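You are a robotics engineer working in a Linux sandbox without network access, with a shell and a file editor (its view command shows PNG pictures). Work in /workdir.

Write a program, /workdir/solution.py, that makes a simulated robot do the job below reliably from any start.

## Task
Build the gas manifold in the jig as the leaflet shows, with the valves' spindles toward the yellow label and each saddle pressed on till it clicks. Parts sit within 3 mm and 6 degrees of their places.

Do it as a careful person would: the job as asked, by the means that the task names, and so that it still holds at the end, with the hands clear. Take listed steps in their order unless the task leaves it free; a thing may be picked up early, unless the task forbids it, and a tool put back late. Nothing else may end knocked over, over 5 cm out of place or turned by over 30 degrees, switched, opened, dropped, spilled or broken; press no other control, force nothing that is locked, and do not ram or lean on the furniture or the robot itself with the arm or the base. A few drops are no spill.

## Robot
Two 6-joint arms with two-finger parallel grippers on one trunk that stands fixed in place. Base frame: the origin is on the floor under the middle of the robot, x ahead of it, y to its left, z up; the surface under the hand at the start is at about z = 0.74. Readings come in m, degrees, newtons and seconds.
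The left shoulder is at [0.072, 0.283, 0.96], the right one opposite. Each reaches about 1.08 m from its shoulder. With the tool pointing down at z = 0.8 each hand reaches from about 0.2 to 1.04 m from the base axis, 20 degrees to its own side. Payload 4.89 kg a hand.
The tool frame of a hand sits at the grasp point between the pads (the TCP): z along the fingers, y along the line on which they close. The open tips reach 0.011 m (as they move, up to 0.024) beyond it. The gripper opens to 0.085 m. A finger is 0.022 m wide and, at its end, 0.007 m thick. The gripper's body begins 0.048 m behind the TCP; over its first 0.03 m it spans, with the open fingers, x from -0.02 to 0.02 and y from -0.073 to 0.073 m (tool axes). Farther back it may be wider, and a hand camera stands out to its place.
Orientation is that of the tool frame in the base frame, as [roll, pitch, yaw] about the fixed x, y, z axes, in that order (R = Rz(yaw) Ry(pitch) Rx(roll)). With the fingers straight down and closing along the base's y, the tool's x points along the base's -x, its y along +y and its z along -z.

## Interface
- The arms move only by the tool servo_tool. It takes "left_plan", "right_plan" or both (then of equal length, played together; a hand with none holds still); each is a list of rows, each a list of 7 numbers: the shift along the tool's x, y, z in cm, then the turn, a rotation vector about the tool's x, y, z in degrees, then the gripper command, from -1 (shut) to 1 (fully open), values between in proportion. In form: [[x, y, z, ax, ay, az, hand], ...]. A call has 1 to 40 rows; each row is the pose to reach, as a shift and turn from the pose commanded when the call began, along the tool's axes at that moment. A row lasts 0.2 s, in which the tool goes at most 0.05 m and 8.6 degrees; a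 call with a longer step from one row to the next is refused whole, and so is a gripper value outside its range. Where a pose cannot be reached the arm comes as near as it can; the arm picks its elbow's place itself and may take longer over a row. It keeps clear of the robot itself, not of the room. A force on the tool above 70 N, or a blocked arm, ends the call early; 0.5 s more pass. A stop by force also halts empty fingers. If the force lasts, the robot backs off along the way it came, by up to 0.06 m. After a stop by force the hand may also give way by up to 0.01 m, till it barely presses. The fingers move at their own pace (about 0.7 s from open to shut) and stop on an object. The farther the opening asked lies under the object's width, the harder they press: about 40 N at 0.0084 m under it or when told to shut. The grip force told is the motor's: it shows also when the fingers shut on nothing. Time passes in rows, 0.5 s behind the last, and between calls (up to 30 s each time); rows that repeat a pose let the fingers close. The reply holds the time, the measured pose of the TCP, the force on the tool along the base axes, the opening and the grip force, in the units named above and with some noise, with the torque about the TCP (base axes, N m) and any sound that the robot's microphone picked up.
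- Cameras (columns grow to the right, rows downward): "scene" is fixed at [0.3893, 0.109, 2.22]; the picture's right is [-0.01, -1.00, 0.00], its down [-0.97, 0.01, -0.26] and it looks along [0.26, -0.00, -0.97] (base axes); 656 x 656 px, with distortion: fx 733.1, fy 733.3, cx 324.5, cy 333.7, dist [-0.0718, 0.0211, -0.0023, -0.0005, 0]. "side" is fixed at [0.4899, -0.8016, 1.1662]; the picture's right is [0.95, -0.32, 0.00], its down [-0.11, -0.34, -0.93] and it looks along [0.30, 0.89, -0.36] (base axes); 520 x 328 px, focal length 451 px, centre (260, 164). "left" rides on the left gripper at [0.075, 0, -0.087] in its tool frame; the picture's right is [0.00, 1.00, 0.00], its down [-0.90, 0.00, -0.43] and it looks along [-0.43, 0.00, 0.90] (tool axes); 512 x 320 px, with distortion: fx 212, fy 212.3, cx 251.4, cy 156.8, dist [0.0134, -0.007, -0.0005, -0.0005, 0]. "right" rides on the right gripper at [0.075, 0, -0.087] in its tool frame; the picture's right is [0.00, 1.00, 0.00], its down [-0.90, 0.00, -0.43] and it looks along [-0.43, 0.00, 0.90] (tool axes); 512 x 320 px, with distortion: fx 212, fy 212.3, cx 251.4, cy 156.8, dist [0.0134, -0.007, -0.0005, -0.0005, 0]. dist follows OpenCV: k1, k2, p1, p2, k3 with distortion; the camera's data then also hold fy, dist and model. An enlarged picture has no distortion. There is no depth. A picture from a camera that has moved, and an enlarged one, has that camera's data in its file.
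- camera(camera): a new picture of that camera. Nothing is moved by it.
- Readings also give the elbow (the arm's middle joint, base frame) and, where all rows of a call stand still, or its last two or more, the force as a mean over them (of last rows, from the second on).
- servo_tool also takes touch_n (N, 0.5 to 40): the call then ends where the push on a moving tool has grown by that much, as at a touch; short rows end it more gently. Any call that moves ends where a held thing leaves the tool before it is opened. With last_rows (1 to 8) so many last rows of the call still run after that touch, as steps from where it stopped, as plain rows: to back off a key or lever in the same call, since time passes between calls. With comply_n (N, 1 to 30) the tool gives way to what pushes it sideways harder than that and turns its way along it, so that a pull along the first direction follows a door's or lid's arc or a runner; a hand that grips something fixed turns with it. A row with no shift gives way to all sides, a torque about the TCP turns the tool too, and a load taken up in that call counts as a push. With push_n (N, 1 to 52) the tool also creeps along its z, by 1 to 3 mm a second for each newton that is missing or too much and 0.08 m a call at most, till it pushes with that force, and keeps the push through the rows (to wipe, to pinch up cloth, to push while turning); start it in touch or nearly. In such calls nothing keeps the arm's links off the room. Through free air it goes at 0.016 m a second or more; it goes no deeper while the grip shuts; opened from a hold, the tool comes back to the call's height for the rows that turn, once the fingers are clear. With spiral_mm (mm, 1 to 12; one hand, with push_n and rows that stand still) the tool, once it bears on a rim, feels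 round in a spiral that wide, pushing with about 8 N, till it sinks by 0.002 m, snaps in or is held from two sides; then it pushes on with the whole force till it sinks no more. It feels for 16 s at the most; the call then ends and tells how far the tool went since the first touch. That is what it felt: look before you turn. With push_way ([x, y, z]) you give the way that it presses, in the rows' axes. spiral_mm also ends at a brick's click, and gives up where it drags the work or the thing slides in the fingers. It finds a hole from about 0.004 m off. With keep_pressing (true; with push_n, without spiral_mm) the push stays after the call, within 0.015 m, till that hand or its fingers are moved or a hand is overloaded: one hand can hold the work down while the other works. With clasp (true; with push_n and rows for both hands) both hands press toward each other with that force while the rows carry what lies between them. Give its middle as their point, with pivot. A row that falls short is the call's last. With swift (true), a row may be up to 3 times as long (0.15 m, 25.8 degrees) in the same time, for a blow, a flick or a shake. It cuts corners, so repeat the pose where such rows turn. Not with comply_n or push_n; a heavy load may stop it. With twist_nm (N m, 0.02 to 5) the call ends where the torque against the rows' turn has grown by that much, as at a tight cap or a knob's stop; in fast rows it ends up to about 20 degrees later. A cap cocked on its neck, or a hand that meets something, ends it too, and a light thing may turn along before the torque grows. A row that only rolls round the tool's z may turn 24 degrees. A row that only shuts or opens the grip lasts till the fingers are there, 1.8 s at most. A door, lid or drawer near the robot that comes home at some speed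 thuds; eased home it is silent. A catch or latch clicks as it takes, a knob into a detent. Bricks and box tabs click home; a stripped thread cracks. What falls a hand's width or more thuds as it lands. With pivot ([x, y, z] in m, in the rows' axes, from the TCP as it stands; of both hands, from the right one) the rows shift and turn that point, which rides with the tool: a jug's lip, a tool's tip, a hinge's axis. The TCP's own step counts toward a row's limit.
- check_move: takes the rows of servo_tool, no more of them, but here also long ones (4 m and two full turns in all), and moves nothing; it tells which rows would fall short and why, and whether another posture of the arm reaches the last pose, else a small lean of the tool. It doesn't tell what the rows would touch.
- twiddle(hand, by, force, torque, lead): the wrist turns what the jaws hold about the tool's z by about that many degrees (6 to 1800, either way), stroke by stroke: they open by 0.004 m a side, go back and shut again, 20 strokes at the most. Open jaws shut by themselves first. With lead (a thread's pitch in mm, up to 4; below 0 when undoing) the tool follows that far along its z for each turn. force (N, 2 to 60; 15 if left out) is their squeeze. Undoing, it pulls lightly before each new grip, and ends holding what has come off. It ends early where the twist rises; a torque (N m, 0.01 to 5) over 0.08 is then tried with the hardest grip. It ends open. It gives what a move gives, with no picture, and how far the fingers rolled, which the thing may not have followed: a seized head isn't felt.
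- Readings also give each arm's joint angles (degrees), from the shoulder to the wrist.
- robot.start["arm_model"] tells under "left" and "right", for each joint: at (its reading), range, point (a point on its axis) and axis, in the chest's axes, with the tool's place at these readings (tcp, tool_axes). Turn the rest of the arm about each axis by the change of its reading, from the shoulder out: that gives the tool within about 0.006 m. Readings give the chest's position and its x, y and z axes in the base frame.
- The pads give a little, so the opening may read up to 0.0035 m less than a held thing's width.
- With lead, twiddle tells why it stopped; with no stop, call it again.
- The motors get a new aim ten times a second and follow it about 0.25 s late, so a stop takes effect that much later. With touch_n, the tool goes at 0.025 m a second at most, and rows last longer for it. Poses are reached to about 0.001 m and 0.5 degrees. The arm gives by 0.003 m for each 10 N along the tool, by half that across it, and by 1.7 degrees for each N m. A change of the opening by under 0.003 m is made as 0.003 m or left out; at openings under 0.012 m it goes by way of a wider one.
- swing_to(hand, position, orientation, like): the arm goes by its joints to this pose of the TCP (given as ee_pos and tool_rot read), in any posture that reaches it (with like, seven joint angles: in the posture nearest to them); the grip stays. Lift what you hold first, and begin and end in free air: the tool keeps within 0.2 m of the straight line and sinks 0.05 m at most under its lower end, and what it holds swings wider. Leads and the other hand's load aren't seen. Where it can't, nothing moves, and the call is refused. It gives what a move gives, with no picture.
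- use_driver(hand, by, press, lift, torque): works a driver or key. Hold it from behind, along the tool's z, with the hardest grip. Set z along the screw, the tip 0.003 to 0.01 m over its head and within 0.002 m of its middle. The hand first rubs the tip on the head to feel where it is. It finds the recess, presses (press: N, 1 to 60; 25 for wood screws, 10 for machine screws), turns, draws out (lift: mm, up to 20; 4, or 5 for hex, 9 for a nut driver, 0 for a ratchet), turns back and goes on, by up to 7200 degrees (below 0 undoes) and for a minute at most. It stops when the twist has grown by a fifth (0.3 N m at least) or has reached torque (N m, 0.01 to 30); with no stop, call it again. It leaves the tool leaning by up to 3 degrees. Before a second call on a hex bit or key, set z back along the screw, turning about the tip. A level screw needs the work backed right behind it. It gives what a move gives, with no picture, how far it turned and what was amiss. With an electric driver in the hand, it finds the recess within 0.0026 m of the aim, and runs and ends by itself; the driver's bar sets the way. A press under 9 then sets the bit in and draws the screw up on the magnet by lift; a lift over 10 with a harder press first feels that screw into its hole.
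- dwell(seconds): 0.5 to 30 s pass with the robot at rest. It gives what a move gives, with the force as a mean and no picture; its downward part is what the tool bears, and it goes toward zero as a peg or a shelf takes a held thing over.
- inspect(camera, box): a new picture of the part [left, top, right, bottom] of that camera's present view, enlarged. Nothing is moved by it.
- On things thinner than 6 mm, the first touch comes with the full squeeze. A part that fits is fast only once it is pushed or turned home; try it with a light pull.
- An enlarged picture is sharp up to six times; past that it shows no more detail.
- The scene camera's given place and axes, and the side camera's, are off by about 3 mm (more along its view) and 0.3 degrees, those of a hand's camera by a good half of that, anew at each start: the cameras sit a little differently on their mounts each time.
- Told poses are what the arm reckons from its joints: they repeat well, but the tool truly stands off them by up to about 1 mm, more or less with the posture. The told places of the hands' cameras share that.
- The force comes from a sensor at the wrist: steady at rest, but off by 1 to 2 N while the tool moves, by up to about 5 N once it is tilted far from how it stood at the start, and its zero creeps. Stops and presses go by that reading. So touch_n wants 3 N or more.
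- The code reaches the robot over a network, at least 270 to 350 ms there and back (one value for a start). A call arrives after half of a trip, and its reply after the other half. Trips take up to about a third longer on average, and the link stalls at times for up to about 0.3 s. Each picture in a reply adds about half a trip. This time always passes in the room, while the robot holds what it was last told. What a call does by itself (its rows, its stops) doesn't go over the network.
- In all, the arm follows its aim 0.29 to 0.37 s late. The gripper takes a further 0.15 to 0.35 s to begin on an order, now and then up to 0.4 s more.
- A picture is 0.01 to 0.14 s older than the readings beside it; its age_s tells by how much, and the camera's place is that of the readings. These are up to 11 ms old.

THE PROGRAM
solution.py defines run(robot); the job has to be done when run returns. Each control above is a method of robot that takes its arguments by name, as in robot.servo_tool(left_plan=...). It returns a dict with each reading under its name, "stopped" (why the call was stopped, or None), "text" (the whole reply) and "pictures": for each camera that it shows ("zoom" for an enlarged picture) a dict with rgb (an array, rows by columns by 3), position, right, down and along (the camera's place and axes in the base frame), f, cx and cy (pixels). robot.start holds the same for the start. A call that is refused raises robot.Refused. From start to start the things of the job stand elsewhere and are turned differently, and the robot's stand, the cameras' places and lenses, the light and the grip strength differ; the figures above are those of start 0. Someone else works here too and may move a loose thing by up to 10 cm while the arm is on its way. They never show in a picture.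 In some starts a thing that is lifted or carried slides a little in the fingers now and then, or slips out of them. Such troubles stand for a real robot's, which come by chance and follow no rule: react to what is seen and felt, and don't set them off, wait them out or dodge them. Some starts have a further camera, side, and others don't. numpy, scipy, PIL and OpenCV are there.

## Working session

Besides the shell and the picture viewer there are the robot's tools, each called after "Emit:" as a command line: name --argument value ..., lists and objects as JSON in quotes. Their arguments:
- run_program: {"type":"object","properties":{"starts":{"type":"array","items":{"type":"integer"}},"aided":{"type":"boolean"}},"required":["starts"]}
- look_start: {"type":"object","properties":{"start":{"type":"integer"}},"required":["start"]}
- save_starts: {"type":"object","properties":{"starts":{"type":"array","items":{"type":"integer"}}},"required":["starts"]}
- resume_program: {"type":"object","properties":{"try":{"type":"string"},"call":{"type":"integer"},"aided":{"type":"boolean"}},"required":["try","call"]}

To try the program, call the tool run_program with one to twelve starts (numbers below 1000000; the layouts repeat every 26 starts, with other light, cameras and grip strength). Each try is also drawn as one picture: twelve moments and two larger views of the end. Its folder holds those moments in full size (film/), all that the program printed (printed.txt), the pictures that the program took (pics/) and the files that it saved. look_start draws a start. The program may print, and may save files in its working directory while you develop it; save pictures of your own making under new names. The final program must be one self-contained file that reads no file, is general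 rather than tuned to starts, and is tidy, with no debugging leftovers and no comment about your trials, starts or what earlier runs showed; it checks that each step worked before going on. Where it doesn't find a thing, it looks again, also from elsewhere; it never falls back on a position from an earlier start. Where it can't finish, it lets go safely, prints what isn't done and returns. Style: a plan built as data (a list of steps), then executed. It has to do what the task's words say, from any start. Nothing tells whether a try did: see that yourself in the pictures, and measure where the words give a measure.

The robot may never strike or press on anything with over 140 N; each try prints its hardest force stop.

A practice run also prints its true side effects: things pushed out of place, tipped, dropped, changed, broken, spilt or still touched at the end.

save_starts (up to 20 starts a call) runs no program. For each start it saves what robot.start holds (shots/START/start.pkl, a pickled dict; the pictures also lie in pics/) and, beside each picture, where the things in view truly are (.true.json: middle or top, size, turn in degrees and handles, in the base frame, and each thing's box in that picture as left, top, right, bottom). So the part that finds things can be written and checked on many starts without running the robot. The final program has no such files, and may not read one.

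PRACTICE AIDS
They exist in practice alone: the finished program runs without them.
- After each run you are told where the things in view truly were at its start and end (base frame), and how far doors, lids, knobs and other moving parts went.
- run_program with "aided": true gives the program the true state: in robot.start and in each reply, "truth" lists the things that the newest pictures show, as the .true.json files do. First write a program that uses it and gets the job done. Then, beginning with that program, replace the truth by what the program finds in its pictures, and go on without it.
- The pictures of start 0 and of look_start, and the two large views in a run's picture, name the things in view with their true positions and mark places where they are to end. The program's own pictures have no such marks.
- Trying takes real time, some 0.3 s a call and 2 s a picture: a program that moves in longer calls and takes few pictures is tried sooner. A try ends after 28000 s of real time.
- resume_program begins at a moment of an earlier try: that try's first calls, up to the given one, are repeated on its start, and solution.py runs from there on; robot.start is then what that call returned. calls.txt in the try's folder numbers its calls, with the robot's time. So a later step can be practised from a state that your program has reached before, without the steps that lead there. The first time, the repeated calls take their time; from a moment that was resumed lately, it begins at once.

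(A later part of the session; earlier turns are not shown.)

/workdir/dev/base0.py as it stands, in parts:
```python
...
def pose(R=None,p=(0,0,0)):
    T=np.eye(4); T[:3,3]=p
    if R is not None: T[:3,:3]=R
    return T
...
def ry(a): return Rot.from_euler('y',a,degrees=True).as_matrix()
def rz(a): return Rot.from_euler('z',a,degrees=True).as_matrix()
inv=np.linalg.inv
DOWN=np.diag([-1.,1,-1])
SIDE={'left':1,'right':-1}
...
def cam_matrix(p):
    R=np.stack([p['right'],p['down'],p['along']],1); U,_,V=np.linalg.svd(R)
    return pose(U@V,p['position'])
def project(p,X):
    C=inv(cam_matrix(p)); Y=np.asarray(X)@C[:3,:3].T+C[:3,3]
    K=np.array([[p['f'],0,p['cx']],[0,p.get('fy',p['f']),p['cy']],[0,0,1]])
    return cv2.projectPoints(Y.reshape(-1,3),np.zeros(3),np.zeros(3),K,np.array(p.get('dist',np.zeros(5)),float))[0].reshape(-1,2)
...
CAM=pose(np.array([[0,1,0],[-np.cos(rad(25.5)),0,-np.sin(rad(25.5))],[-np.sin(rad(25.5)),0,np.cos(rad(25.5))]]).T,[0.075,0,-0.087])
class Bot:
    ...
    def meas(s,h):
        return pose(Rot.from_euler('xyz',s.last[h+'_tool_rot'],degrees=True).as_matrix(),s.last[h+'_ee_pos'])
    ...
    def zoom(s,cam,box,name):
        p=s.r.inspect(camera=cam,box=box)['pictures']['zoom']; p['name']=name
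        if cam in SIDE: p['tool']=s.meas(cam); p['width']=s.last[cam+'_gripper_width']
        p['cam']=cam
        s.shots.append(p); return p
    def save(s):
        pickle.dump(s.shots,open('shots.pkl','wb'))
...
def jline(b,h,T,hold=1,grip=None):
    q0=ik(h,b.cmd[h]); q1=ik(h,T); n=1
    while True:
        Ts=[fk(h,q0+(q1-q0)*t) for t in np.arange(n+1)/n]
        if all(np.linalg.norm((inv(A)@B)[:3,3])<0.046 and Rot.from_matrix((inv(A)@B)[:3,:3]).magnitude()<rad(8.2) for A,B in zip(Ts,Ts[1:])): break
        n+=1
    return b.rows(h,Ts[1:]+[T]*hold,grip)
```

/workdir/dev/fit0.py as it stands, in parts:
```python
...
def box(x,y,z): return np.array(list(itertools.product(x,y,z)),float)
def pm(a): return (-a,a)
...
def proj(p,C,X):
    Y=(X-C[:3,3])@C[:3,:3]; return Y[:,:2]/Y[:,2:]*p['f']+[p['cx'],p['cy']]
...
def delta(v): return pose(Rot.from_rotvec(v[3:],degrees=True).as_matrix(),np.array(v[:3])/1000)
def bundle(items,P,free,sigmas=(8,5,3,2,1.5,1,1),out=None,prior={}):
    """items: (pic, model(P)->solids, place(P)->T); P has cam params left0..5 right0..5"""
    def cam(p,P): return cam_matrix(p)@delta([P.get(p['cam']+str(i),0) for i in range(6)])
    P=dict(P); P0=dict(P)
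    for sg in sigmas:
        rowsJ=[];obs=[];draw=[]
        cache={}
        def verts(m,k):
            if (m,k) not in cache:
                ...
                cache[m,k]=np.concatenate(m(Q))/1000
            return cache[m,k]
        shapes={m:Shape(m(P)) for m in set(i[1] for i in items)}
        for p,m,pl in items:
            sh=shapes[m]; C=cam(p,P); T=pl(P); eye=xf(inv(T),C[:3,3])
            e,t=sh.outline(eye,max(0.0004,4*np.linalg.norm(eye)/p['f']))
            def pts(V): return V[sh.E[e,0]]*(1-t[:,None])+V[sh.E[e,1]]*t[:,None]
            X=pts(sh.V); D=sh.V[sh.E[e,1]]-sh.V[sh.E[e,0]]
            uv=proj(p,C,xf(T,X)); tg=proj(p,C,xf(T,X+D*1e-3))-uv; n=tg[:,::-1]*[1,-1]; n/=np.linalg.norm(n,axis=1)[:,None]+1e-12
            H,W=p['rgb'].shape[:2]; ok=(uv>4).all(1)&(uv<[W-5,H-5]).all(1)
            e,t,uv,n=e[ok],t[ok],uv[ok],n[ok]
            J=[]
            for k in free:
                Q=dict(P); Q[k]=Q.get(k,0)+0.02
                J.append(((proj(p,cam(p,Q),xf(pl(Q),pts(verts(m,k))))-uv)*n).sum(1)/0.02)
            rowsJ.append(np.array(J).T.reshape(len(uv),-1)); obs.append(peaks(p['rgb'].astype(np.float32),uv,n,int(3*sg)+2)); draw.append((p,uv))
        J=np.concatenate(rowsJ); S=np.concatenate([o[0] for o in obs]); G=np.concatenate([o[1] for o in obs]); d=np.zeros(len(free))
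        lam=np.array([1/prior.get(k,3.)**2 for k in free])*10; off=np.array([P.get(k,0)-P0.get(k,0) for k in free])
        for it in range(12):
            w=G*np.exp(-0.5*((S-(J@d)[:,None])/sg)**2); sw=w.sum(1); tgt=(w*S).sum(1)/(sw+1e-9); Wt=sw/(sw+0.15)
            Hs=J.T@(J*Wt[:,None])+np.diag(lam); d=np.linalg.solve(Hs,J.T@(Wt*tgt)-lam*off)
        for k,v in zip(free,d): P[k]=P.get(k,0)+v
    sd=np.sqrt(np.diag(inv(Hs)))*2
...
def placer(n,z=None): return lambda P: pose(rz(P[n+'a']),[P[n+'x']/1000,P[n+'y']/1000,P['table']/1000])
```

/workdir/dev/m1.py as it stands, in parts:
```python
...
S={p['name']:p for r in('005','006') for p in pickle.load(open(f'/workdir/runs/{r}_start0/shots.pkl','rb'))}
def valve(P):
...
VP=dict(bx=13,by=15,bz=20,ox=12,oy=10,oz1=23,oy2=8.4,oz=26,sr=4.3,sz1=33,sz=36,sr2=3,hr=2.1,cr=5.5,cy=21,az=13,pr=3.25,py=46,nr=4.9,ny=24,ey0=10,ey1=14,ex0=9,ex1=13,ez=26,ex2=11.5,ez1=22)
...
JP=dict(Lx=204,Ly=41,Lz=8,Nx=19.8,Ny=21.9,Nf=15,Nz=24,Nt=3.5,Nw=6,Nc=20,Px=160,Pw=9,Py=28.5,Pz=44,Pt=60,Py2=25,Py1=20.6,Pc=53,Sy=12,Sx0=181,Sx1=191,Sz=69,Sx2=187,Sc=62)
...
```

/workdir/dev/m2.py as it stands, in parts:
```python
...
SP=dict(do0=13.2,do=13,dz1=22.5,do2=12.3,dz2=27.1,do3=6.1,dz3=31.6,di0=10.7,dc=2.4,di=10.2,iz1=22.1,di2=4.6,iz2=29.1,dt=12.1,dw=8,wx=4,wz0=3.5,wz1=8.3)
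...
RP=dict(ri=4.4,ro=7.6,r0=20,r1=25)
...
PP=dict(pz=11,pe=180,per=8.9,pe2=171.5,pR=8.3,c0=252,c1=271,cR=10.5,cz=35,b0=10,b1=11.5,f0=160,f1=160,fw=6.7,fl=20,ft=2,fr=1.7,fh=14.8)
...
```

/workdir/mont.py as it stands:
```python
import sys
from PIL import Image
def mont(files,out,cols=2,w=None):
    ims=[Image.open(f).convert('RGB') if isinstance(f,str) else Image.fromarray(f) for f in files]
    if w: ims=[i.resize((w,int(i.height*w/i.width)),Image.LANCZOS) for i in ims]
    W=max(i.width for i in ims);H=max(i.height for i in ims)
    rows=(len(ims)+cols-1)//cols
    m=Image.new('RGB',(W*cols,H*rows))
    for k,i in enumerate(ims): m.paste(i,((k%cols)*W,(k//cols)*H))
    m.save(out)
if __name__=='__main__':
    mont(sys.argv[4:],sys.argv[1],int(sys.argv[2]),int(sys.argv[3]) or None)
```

View /workdir/v/b.png

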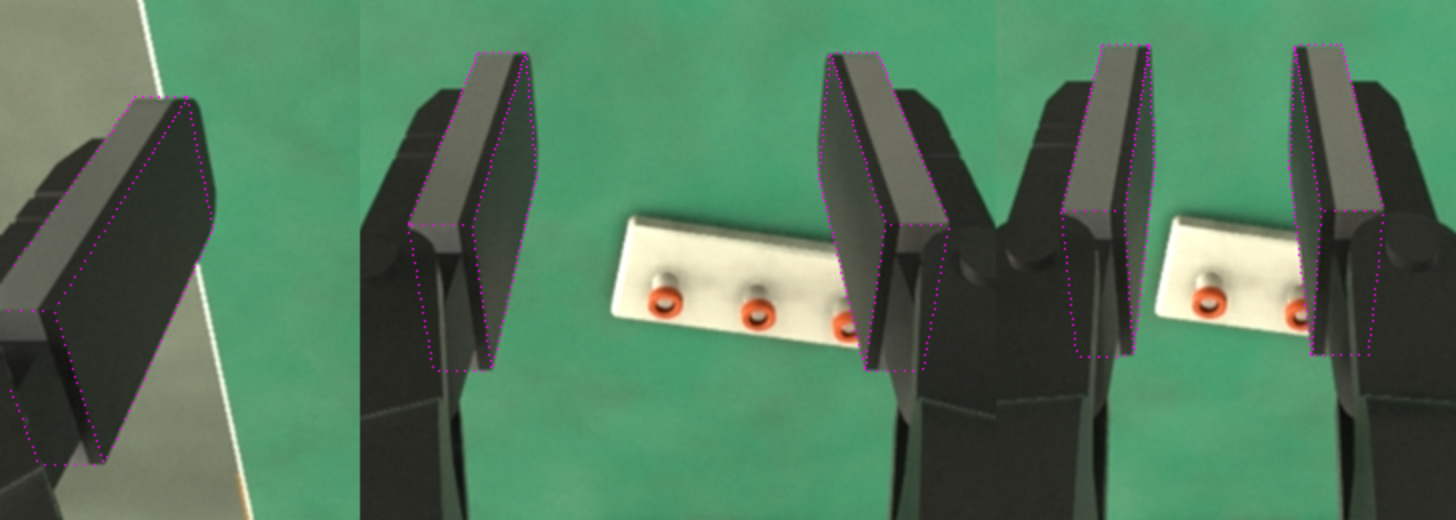

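```bash
cd /workdir/dev; cat > m3.py <<'EOF'
from m2 import *
import glob
from PIL import Image
P=json.load(open('P2.json'))
def loadpic(f,cam):
    p={k:np.array(v) if isinstance(v,list) else v for k,v in json.load(open(f+'.json')).items()}; p['rgb']=np.array(Image.open(f+'.png').convert('RGB')); p['cam']=cam; p['name']=f; return p
Z=[loadpic(f[:-5],'scene') for f in sorted(glob.glob('/workdir/runs/003_start0/pics/*zoom.json'))]
jl,jr,pl,pr_,bo,sa,va=Z[6],Z[7],Z[9],Z[10],Z[11],Z[12],Z[13]
S6={p['name']:p for p in pickle.load(open(f'/workdir/runs/006_start0/shots.pkl','rb'))}
def valve2(P): return valve(P)
IV=[(S[n],valve,placer('v')) for n in S if n.startswith(('valve_63','valve_-27','valve_-117'))]
IJ=[(S6[n],jig,placer('j')) for n in S6 if n.startswith(('nest','stop','jig'))]+[(S[n],jig,placer('j')) for n in S if n.startswith('post')]
IS=[(S[n],saddle,lying) for n in S if n.startswith('sad')]
IR=[(S[n],seal,placer('r')) for n in S if n.startswith('seal')]
IP=[(S[n],pipe,placer('p')) for n in S if n.startswith('pipeR')]+[(S6[n],pipe,placer('p')) for n in S6 if n.startswith('pipe')]
SC=[(jl,jig,placer('j')),(jr,jig,placer('j')),(pl,pipe,placer('p')),(pr_,pipe,placer('p'))]
pr={c+str(i):(2 if i<3 else 0.2)*(2 if c=='scene' else 1) for c in('left','right','scene') for i in range(6)}
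sc=['scene%d'%i for i in range(6)]
P.update(b0=10.1,b1=11.4,sr2=2.9,ri=4.5)
P=bundle(SC,P,sc,sigmas=(20,14,10,6,4,2),prior=pr)
P=bundle(SC,P,sc+['Nx','Ny','Px','Pw','Py','Lx','Ly','pR','fl','fw','fh','f1','pe','c1','b0','b1'],sigmas=(2,1.5,1),prior=pr)
f=list(pr)+['va','vx','vy','ja','sa','sx','sy','rx','ry','pa','px','py','jx','jy','table']
dims=[k for k in VP if k!='sz']+list(JP)+list(SP)+list(RP)+[k for k in PP if k!='f0']
P=bundle(IV+IJ+IS+IR+IP+SC,P,f+dims,sigmas=(3,2,1.5,1,1),prior=pr)
json.dump(P,open('P3.json','w'))
EOF
python3 m3.py
```

```text
match 0.94 scene0=-0.46(1.2) scene1=-0.20(1.1) scene2=-5.56(0.2) scene3=-0.04 scene4=-0.15 scene5=0.01
match 0.86 scene0=-6.58(1.2) scene1=-5.66(1.3) scene2=-4.97(0.2) scene3=-0.24 scene4=0.08 scene5=0.06 Nx=19.64 Ny=21.66 Px=160.16 Pw=8.91 Py=27.98 Lx=204.65 Ly=40.58 pR=8.15 fl=19.25 fw=6.58 fh=14.49(0.2) f1=160.59 pe=179.40(0.2) c1=270.17(0.2) b0=11.05 b1=11.02
match 0.84 left0=0.22 left1=0.50 left2=3.98 left3=0.02 left4=0.18 left5=-0.15 right0=-0.97 right1=0.86 right2=6.19 right3=0.21 right4=0.24 right5=-0.16 scene0=-6.55(1.3) scene1=-3.01(1.3) scene2=-4.74(0.2) scene3=-0.16 scene4=0.09 scene5=-0.10 va=63.03 vx=716.98 vy=386.25 ja=-89.98 sa=118.45 sx=681.87 sy=-209.38 rx=920.74 ry=-354.66 pa=77.88 px=687.73 py=15.88(1.3) jx=829.46 jy=98.42 table=740.28 bx=13.03 by=14.65 bz=20.00 ox=11.03 oy=10.00 oz1=24.45 oy2=8.29 oz=26.07 sr=4.03 sz1=33.49 sr2=2.92(0.2) hr=1.99 cr=5.27 cy=20.64 az=14.06 pr=3.19(1.9) py=15.88(1.3) nr=4.82 ny=23.61 ey0=9.48 ey1=13.51 ex0=8.63 ex1=12.53 ez=26.04 ex2=10.94 ez1=22.29 Lx=204.55 Ly=40.44 Lz=8.37 Nx=19.76 Ny=21.61 Nf=24.15 Nz=24.10 Nt=5.13(0.9) Nw=6.66 Nc=22.90 Px=160.12 Pw=8.98 Py=27.91 Pz=43.98 Pt=59.08 Py2=24.60 Py1=20.64 Pc=53.22 Sy=11.99 Sx0=180.77 Sx1=190.85 Sz=67.81 Sx2=184.78 Sc=62.92(0.4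) do0=13.03 do=12.63 dz1=21.90 do2=12.03 dz2=26.00 do3=5.99 dz3=30.67 di0=10.49 dc=2.47 di=10.58 iz1=21.87 di2=4.65 iz2=28.54 dt=11.92 dw=8.00 wx=4.02 wz0=3.41 wz1=7.91 ri=4.83 ro=7.55 r0=19.86 r1=24.85 pz=11.10 pe=179.61 per=8.93 pe2=170.90 pR=8.12 c0=251.87 c1=269.59 cR=10.05 cz=35.02(0.2) b0=10.34 b1=11.57 f1=159.97 fw=6.58 fl=19.50 ft=2.22 fr=1.59 fh=14.45
```

```bash
cd /workdir/dev; sed -i "s/^def bundle(items/def fs(p,P): return dict(p,f=p['f']*(1+P.get(p['cam']+'f',0)\/100))\ndef bundle(items/; s/uv=proj(p,C,xf(T,X)); tg=proj(p,C,/uv=proj(fs(p,P),C,xf(T,X)); tg=proj(fs(p,P),C,/; s/J.append(((proj(p,cam(p,Q)/J.append(((proj(fs(p,Q),cam(p,Q)/" fit0.py; sed -i "s/g('py')/g('spy')/; s/py=46/spy=46/" m1.py; cat > m4.py <<'EOF'
src=open('m3.py').read().split("P.update(b0=")[0]; exec(src)
P=json.load(open('P3.json')); P.update(spy=45.7,Nf=16,Nt=3.56,Nw=6.12,Nc=19.84,pr=3.19)
def fing(w):
    def m(P):
        h=w*500; tip=11+np.sqrt(57.5**2-(h-5.7)**2)-44+P['dtip']
        return [box(pm(P['fx']),(a*(h+P['fy0']),a*(h+P['fy1'])),(tip-P['fL'],tip)) for a in(-1,1)]
    return m
IF=[]
for n in S:
    if n.startswith('fing'):
        p=S[n]; TT=cam_matrix(p)@inv(CAM)
        IF.append((p,fing(p['width']),(lambda TT:lambda P:TT@delta([P['ux'],P['uy'],0,0,0,0]))(TT)))
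P.update(dtip=0,fx=11,fy0=0,fy1=6.7,fL=37.5,ux=0,uy=0)
pr.update(leftf=1,rightf=1)
f=[k for k in pr if not k.startswith('scene')]+['va','vx','vy','ja','sa','sx','sy','rx','ry','pa','px','py','jx','jy','table']
Q=bundle(IV+IJ+IS+IR+IP,P,f,sigmas=(4,3,2,1.5,1,1),prior=pr)
for c0 in (0,2,4,6):
    Q=dict(P,right2=c0)
    Q=bundle(IF,Q,['right0','right1','right2'],sigmas=(5,4,3,2,1.5,1),prior=pr)
Q=bundle(IF,Q,['right0','right1','right2','fx','fy0','fy1','fL'],sigmas=(2,1.5,1),prior=pr,out='/workdir/v/b.png')
im=cv2.imread('/workdir/v/b.png'); cv2.imwrite('/workdir/v/b.png',cv2.resize(np.hstack([im[50:310,:130],im[50:310,400:512],im[50:310,632:910],im[50:310,1190:1380]]),None,fx=2,fy=2))
EOF
python3 m4.py
```

```text
match 0.79 left0=0.19 left1=0.55 left2=4.24(0.3) left3=0.03 left4=0.18 left5=-0.16 right0=-0.93 right1=0.65 right2=7.54(0.5) right3=0.15 right4=0.23 right5=-0.19 leftf=-0.12 rightf=-0.63(0.2) va=62.88 vx=716.97 vy=386.22 ja=-89.97 sa=118.48 sx=681.86 sy=-209.38 rx=920.75 ry=-354.65 pa=77.89 px=687.72 py=15.95 jx=829.48 jy=98.42 table=740.27
match 0.63 right0=-0.59 right1=0.73 right2=5.35
match 0.63 right0=-0.59 right1=0.73 right2=5.35
match 0.63 right0=-0.59 right1=0.73 right2=5.35
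match 0.63 right0=-0.59 right1=0.73 right2=5.36
match 0.66 right0=-0.60 right1=0.53 right2=4.99(0.2) fx=10.97 fy0=0.21 fy1=6.82 fL=37.39(0.2)
```

View /workdir/v/b.png

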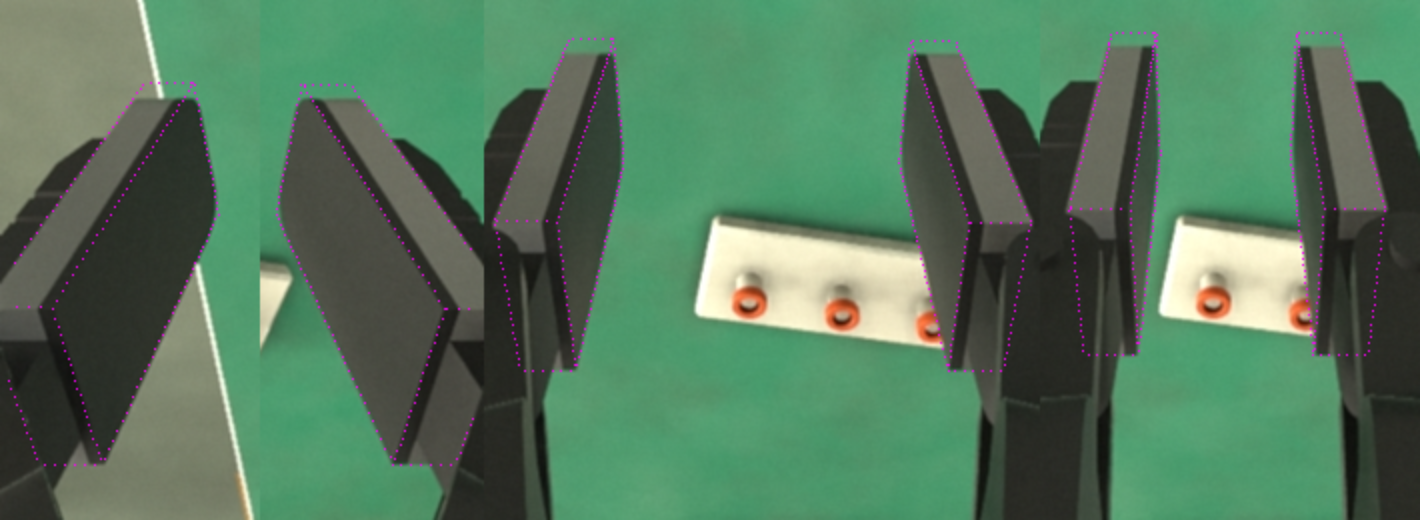

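```bash
cd /workdir
cat > dev/e3.py <<'EOF'
def run(robot):
    b=Bot(robot)
    for h in SIDE: jline(b,h,pose(rz(25*SIDE[h])@DOWN,[0.36,0.58*SIDE[h],0.97]),hold=2)
    p=robot.camera(camera='scene')['pictures']['scene']; p['name']='scene'; p['cam']='scene'; b.shots.append(p)
    for x in (0.73,1.02):
        for y in (-0.36,0.05,0.46):
            uv=project(p,[(x+i*0.17,y+j*0.23,0.75) for i in(-1,1) for j in(-1,1)])
            lo=np.clip(uv.min(0),0,656); hi=np.clip(uv.max(0),0,656)
            b.zoom('scene',[*lo,*hi],f'tile_{x}_{y}')
    if 'side' in robot.start['pictures']:
        p=robot.camera(camera='side')['pictures']['side']; p['name']='side'; p['cam']='side'; b.shots.append(p)
    for h in SIDE:
        jline(b,h,pose(DOWN,[0.72,0.25*SIDE[h],0.88]),hold=4,grip=0.3)
        p=b.zoom(h,[151,150,351,275],'fing_'+h)
        o=(cam_matrix(p)@inv(CAM))[:3,3]-b.meas(h)[:3,3]
        jline(b,h,pose(rz(70)@ry(-20)@DOWN,[0.75,0.2*SIDE[h],0.86]),hold=4,grip=1)
        p=b.zoom(h,[100,130,402,320],'fing2_'+h)
        o2=(cam_matrix(p)@inv(CAM))[:3,3]-b.meas(h)[:3,3]
        print(h,(o*1000).round(2),(o2*1000).round(2),list(b.last['pictures']))
        if h=='left': jline(b,h,pose(rz(25*SIDE[h])@DOWN,[0.36,0.58*SIDE[h],0.97]))
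    b.save()
EOF
cat dev/base0.py dev/e3.py > solution.py
```

```text
(no output)
```

Emit:
run_program --starts '[1,6,8,12]'

```text
start 1: the program ran to its end; ended at 36 s after 19 calls; force stops 0; side effects: none; picture: runs/007_start1/film.png
truly, at the start (base frame, m): short manifold pipe middle [0.722, -0.045, 0.769], turned -90.0 degrees; clip-on valve middle [1.039, 0.305, 0.758], turned 139.0 degrees; valve seal middle [0.922, -0.248, 0.762], turned -84.0 degrees; clip-on valve middle [0.943, 0.233, 0.758], turned -178.0 degrees; valve seal middle [0.927, -0.29, 0.762], turned -84.0 degrees; clip-on valve middle [0.757, 0.41, 0.758], turned -48.0 degrees; valve seal middle [0.931, -0.332, 0.762], turned -84.0 degrees; clip-on valve middle [0.922, 0.099, 0.758], turned -24.0 degrees; valve seal middle [0.935, -0.374, 0.762], turned -84.0 degrees; spring saddle middle [0.806, -0.309, 0.748], turned -170.0 degrees; spring saddle middle [1.029, -0.294, 0.748], turned -91.0 degrees; spring saddle middle [0.745, -0.445, 0.748], turned 80.0 degrees; spring saddle middle [0.776, -0.372, 0.748], turned -138.0 degrees
truly, at the end (base frame, m): short manifold pipe middle [0.722, -0.045, 0.769], turned -90.0 degrees; clip-on valve middle [1.039, 0.305, 0.758], turned 139.0 degrees; valve seal middle [0.922, -0.248, 0.762], turned -84.0 degrees; clip-on valve middle [0.943, 0.233, 0.758], turned -178.0 degrees; valve seal middle [0.927, -0.29, 0.762], turned -84.0 degrees; clip-on valve middle [0.757, 0.41, 0.758], turned -48.0 degrees; valve seal middle [0.931, -0.332, 0.762], turned -84.0 degrees; clip-on valve middle [0.922, 0.099, 0.758], turned -24.0 degrees; valve seal middle [0.935, -0.374, 0.762], turned -84.0 degrees; spring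 saddle middle [0.806, -0.309, 0.748], turned -170.0 degrees; spring saddle middle [1.029, -0.294, 0.748], turned -91.0 degrees; spring saddle middle [0.745, -0.445, 0.748], turned 80.0 degrees; spring saddle middle [0.776, -0.372, 0.748], turned -138.0 degrees; seal board middle [0.929, -0.311, 0.751], turned -84.0 degrees; leaflet middle [1.138, 0.025, 0.873], turned -84.0 degrees
left [0.42 0.06 0.45] [ 0.69 -0.23  0.34] []
right [ 0.35 -0.43  0.24] [ 0.58 -0.77  0.46] []

start 6: the program ran to its end; ended at 37 s after 19 calls; force stops 0; side effects: none; picture: runs/007_start6/film.png
truly, at the start (base frame, m): short manifold pipe middle [0.699, 0.194, 0.769], turned 93.0 degrees; clip-on valve middle [0.872, 0.266, 0.758], turned 175.0 degrees; valve seal middle [0.865, -0.289, 0.762], turned -51.0 degrees; clip-on valve middle [0.936, 0.104, 0.758], turned 33.0 degrees; valve seal middle [0.891, -0.322, 0.762], turned -51.0 degrees; clip-on valve middle [0.94, 0.41, 0.758], turned 171.0 degrees; valve seal middle [0.918, -0.355, 0.762], turned -51.0 degrees; clip-on valve middle [0.703, 0.472, 0.758], turned 142.0 degrees; valve seal middle [0.944, -0.387, 0.762], turned -51.0 degrees; spring saddle middle [0.947, -0.071, 0.748], turned 139.0 degrees; spring saddle middle [1.091, -0.285, 0.748], turned -141.0 degrees; spring saddle middle [0.678, -0.165, 0.748], turned 154.0 degrees; spring saddle middle [0.662, -0.222, 0.748], turned -161.0 degrees
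truly, at the end (base frame, m): short manifold pipe middle [0.699, 0.194, 0.769], turned 93.0 degrees; clip-on valve middle [0.872, 0.266, 0.758], turned 175.0 degrees; valve seal middle [0.865, -0.289, 0.762], turned -51.0 degrees; clip-on valve middle [0.936, 0.104, 0.758], turned 33.0 degrees; valve seal middle [0.891, -0.322, 0.762], turned -51.0 degrees; clip-on valve middle [0.94, 0.41, 0.758], turned 171.0 degrees; valve seal middle [0.918, -0.355, 0.762], turned -51.0 degrees; clip-on valve middle [0.703, 0.472, 0.758], turned 142.0 degrees; valve seal middle [0.944, -0.387, 0.762], turned -51.0 degrees; spring saddle middle [0.947, -0.071, 0.748], turned 139.0 degrees; spring saddle middle [1.091, -0.285, 0.748], turned -141.0 degrees; spring saddle middle [0.678, -0.165, 0.748], turned 154.0 degrees; spring saddle middle [0.662, -0.222, 0.748], turned -161.0 degrees; seal board middle [0.905, -0.338, 0.751], turned -51.0 degrees; leaflet middle [1.103, -0.015, 0.873], turned -96.0 degrees
left [ 0.48 -0.13  0.57] [ 0.31 -0.08  0.14] []
right [ 0.21 -0.33  0.4 ] [ 0.19 -0.16  0.1 ] []

start 8: the program ran to its end; ended at 37 s after 19 calls; force stops 0; side effects: none; picture: runs/007_start8/film.png
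truly, at the start (base frame, m): short manifold pipe middle [0.709, 0.128, 0.769], turned 80.0 degrees; clip-on valve middle [0.731, 0.512, 0.758], turned 58.0 degrees; valve seal middle [0.78, -0.249, 0.762], turned -54.0 degrees; clip-on valve middle [0.943, 0.311, 0.758], turned 127.0 degrees; valve seal middle [0.805, -0.283, 0.762], turned -54.0 degrees; clip-on valve middle [0.985, 0.418, 0.758], turned 78.0 degrees; valve seal middle [0.829, -0.318, 0.762], turned -54.0 degrees; clip-on valve middle [1.003, 0.531, 0.758], turned -109.0 degrees; valve seal middle [0.854, -0.352, 0.762], turned -54.0 degrees; spring saddle middle [1.052, -0.223, 0.748], turned 125.0 degrees; spring saddle middle [0.674, -0.224, 0.748], turned -121.0 degrees; spring saddle middle [1.064, -0.169, 0.748], turned -16.0 degrees; spring saddle middle [0.795, -0.177, 0.748], turned -50.0 degrees; seal board middle [0.817, -0.301, 0.751], turned -54.0 degrees
truly, at the end (base frame, m): short manifold pipe middle [0.709, 0.128, 0.769], turned 80.0 degrees; clip-on valve middle [0.731, 0.512, 0.758], turned 58.0 degrees; valve seal middle [0.78, -0.249, 0.762], turned -54.0 degrees; clip-on valve middle [0.943, 0.311, 0.758], turned 127.0 degrees; valve seal middle [0.805, -0.283, 0.762], turned -54.0 degrees; clip-on valve middle [0.985, 0.418, 0.758], turned 78.0 degrees; valve seal middle [0.829, -0.318, 0.762], turned -54.0 degrees; clip-on valve middle [1.003, 0.531, 0.758], turned -109.0 degrees; valve seal middle [0.854, -0.352, 0.762], turned -54.0 degrees; spring saddle middle [1.052, -0.223, 0.748], turned 125.0 degrees; spring saddle middle [0.674, -0.224, 0.748], turned -121.0 degrees; spring saddle middle [1.064, -0.169, 0.748], turned -16.0 degrees; spring saddle middle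 [0.795, -0.177, 0.748], turned -50.0 degrees; seal board middle [0.817, -0.301, 0.751], turned -54.0 degrees
left [ 0.57 -0.1   0.62] [0.49 0.09 0.59] []
right [ 0.24 -0.57  0.49] [ 0.32 -0.52  0.32] []

start 12: the program ran to its end; ended at 37 s after 19 calls; force stops 0; side effects: none; picture: runs/007_start12/film.png
truly, at the start (base frame, m): short manifold pipe middle [0.742, 0.061, 0.769], turned -90.0 degrees; clip-on valve middle [0.984, 0.389, 0.758], turned -167.0 degrees; valve seal middle [0.934, -0.184, 0.762], turned -65.0 degrees; clip-on valve middle [0.657, 0.164, 0.758], turned -18.0 degrees; valve seal middle [0.952, -0.222, 0.762], turned -65.0 degrees; clip-on valve middle [0.947, 0.146, 0.758], turned -13.0 degrees; valve seal middle [0.969, -0.261, 0.762], turned -65.0 degrees; clip-on valve middle [0.747, 0.409, 0.758], turned -20.0 degrees; valve seal middle [0.987, -0.299, 0.762], turned -65.0 degrees; spring saddle middle [0.841, -0.216, 0.748], turned 38.0 degrees; spring saddle middle [1.057, -0.338, 0.748], turned 152.0 degrees; spring saddle middle [0.906, 0.058, 0.748], turned -55.0 degrees; spring saddle middle [0.676, -0.123, 0.748], turned 41.0 degrees
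truly, at the end (base frame, m): short manifold pipe middle [0.742, 0.061, 0.769], turned -90.0 degrees; clip-on valve middle [0.984, 0.389, 0.758], turned -167.0 degrees; valve seal middle [0.934, -0.184, 0.762], turned -65.0 degrees; clip-on valve middle [0.657, 0.164, 0.758], turned -18.0 degrees; valve seal middle [0.952, -0.222, 0.762], turned -65.0 degrees; clip-on valve middle [0.947, 0.146, 0.758], turned -13.0 degrees; valve seal middle [0.969, -0.261, 0.762], turned -65.0 degrees; clip-on valve middle [0.747, 0.409, 0.758], turned -20.0 degrees; valve seal middle [0.987, -0.299, 0.762], turned -65.0 degrees; spring saddle middle [0.841, -0.216, 0.748], turned 38.0 degrees; spring saddle middle [1.057, -0.338, 0.748], turned 152.0 degrees; spring saddle middle [0.906, 0.058, 0.748], turned -55.0 degrees; spring saddle middle [0.676, -0.123, 0.748], turned 41.0 degrees; seal board middle [0.96, -0.241, 0.751], turned -65.0 degrees
left [-0.08 -0.75  0.69] [-0.07 -0.79  0.46] []
right [-0.55 -0.56  0.63] [-0.18 -0.71  0.43] []
```

```bash
cd /workdir; cat > dev/t4.py <<'EOF'
import sys; sys.path.insert(0,'/workdir/dev'); sys.path.insert(0,'/workdir')
from fit0 import *
from mont import mont
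from t3 import tri
ims=[]
for s in (1,6,8,12):
    S=pickle.load(open(f'runs/007_start{s}/shots.pkl','rb'))
    X,Y=np.meshgrid(np.arange(1.2,0.55,-0.001),np.arange(0.7,-0.6,-0.001),indexing='ij'); W=np.stack([X,Y,X*0+0.75],-1)
    M=np.zeros(X.shape+(3,),np.uint8)
    for p in S:
        if p['name'].startswith('tile'):
            uv=proj(p,cam_matrix(p),W.reshape(-1,3)).reshape(*X.shape,2).astype(np.float32); ok=((uv>0)&(uv<655)).all(-1)
            M[ok]=cv2.remap(p['rgb'],uv,None,cv2.INTER_LINEAR)[ok]
    print(s,[round(p['f']) for p in S], np.median(M[200:550,200:1100].reshape(-1,3),0))
    f=cv2.GaussianBlur(M.astype(np.float32),(0,0),0.7); R,G,B=f.transpose(2,0,1); T=R+G+B+20
    out=np.zeros_like(M); out[((G-R)/T>0.06)&(G>B)]=(0,90,0); out[((R-B)/T>0.11)]=(255,220,0); out[(R-G)/T>0.15]=(255,0,0); out[(B-np.maximum(R,G))/T>0.1]=(0,0,255)
    ims+= [M,out]
mont(ims,'v/a.png',2,780)
EOF
python3 dev/t4.py
```

```text
1 [612, 1200, 1320, 1457, 1231, 1362, 1482, 394, 544, 359, 544, 359] [ 74. 148. 114.]
6 [643, 1312, 1811, 2309, 1348, 1669, 2155, 442, 544, 359, 544, 359] [ 67. 130. 101.]
8 [557, 1517, 1360, 1201, 1562, 1414, 1248, 426, 544, 359, 544, 359] [ 68. 130. 100.]
12 [670, 1787, 1578, 1845, 1653, 1627, 1946, 451, 544, 359, 544, 359] [ 51. 108.  90.]
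```

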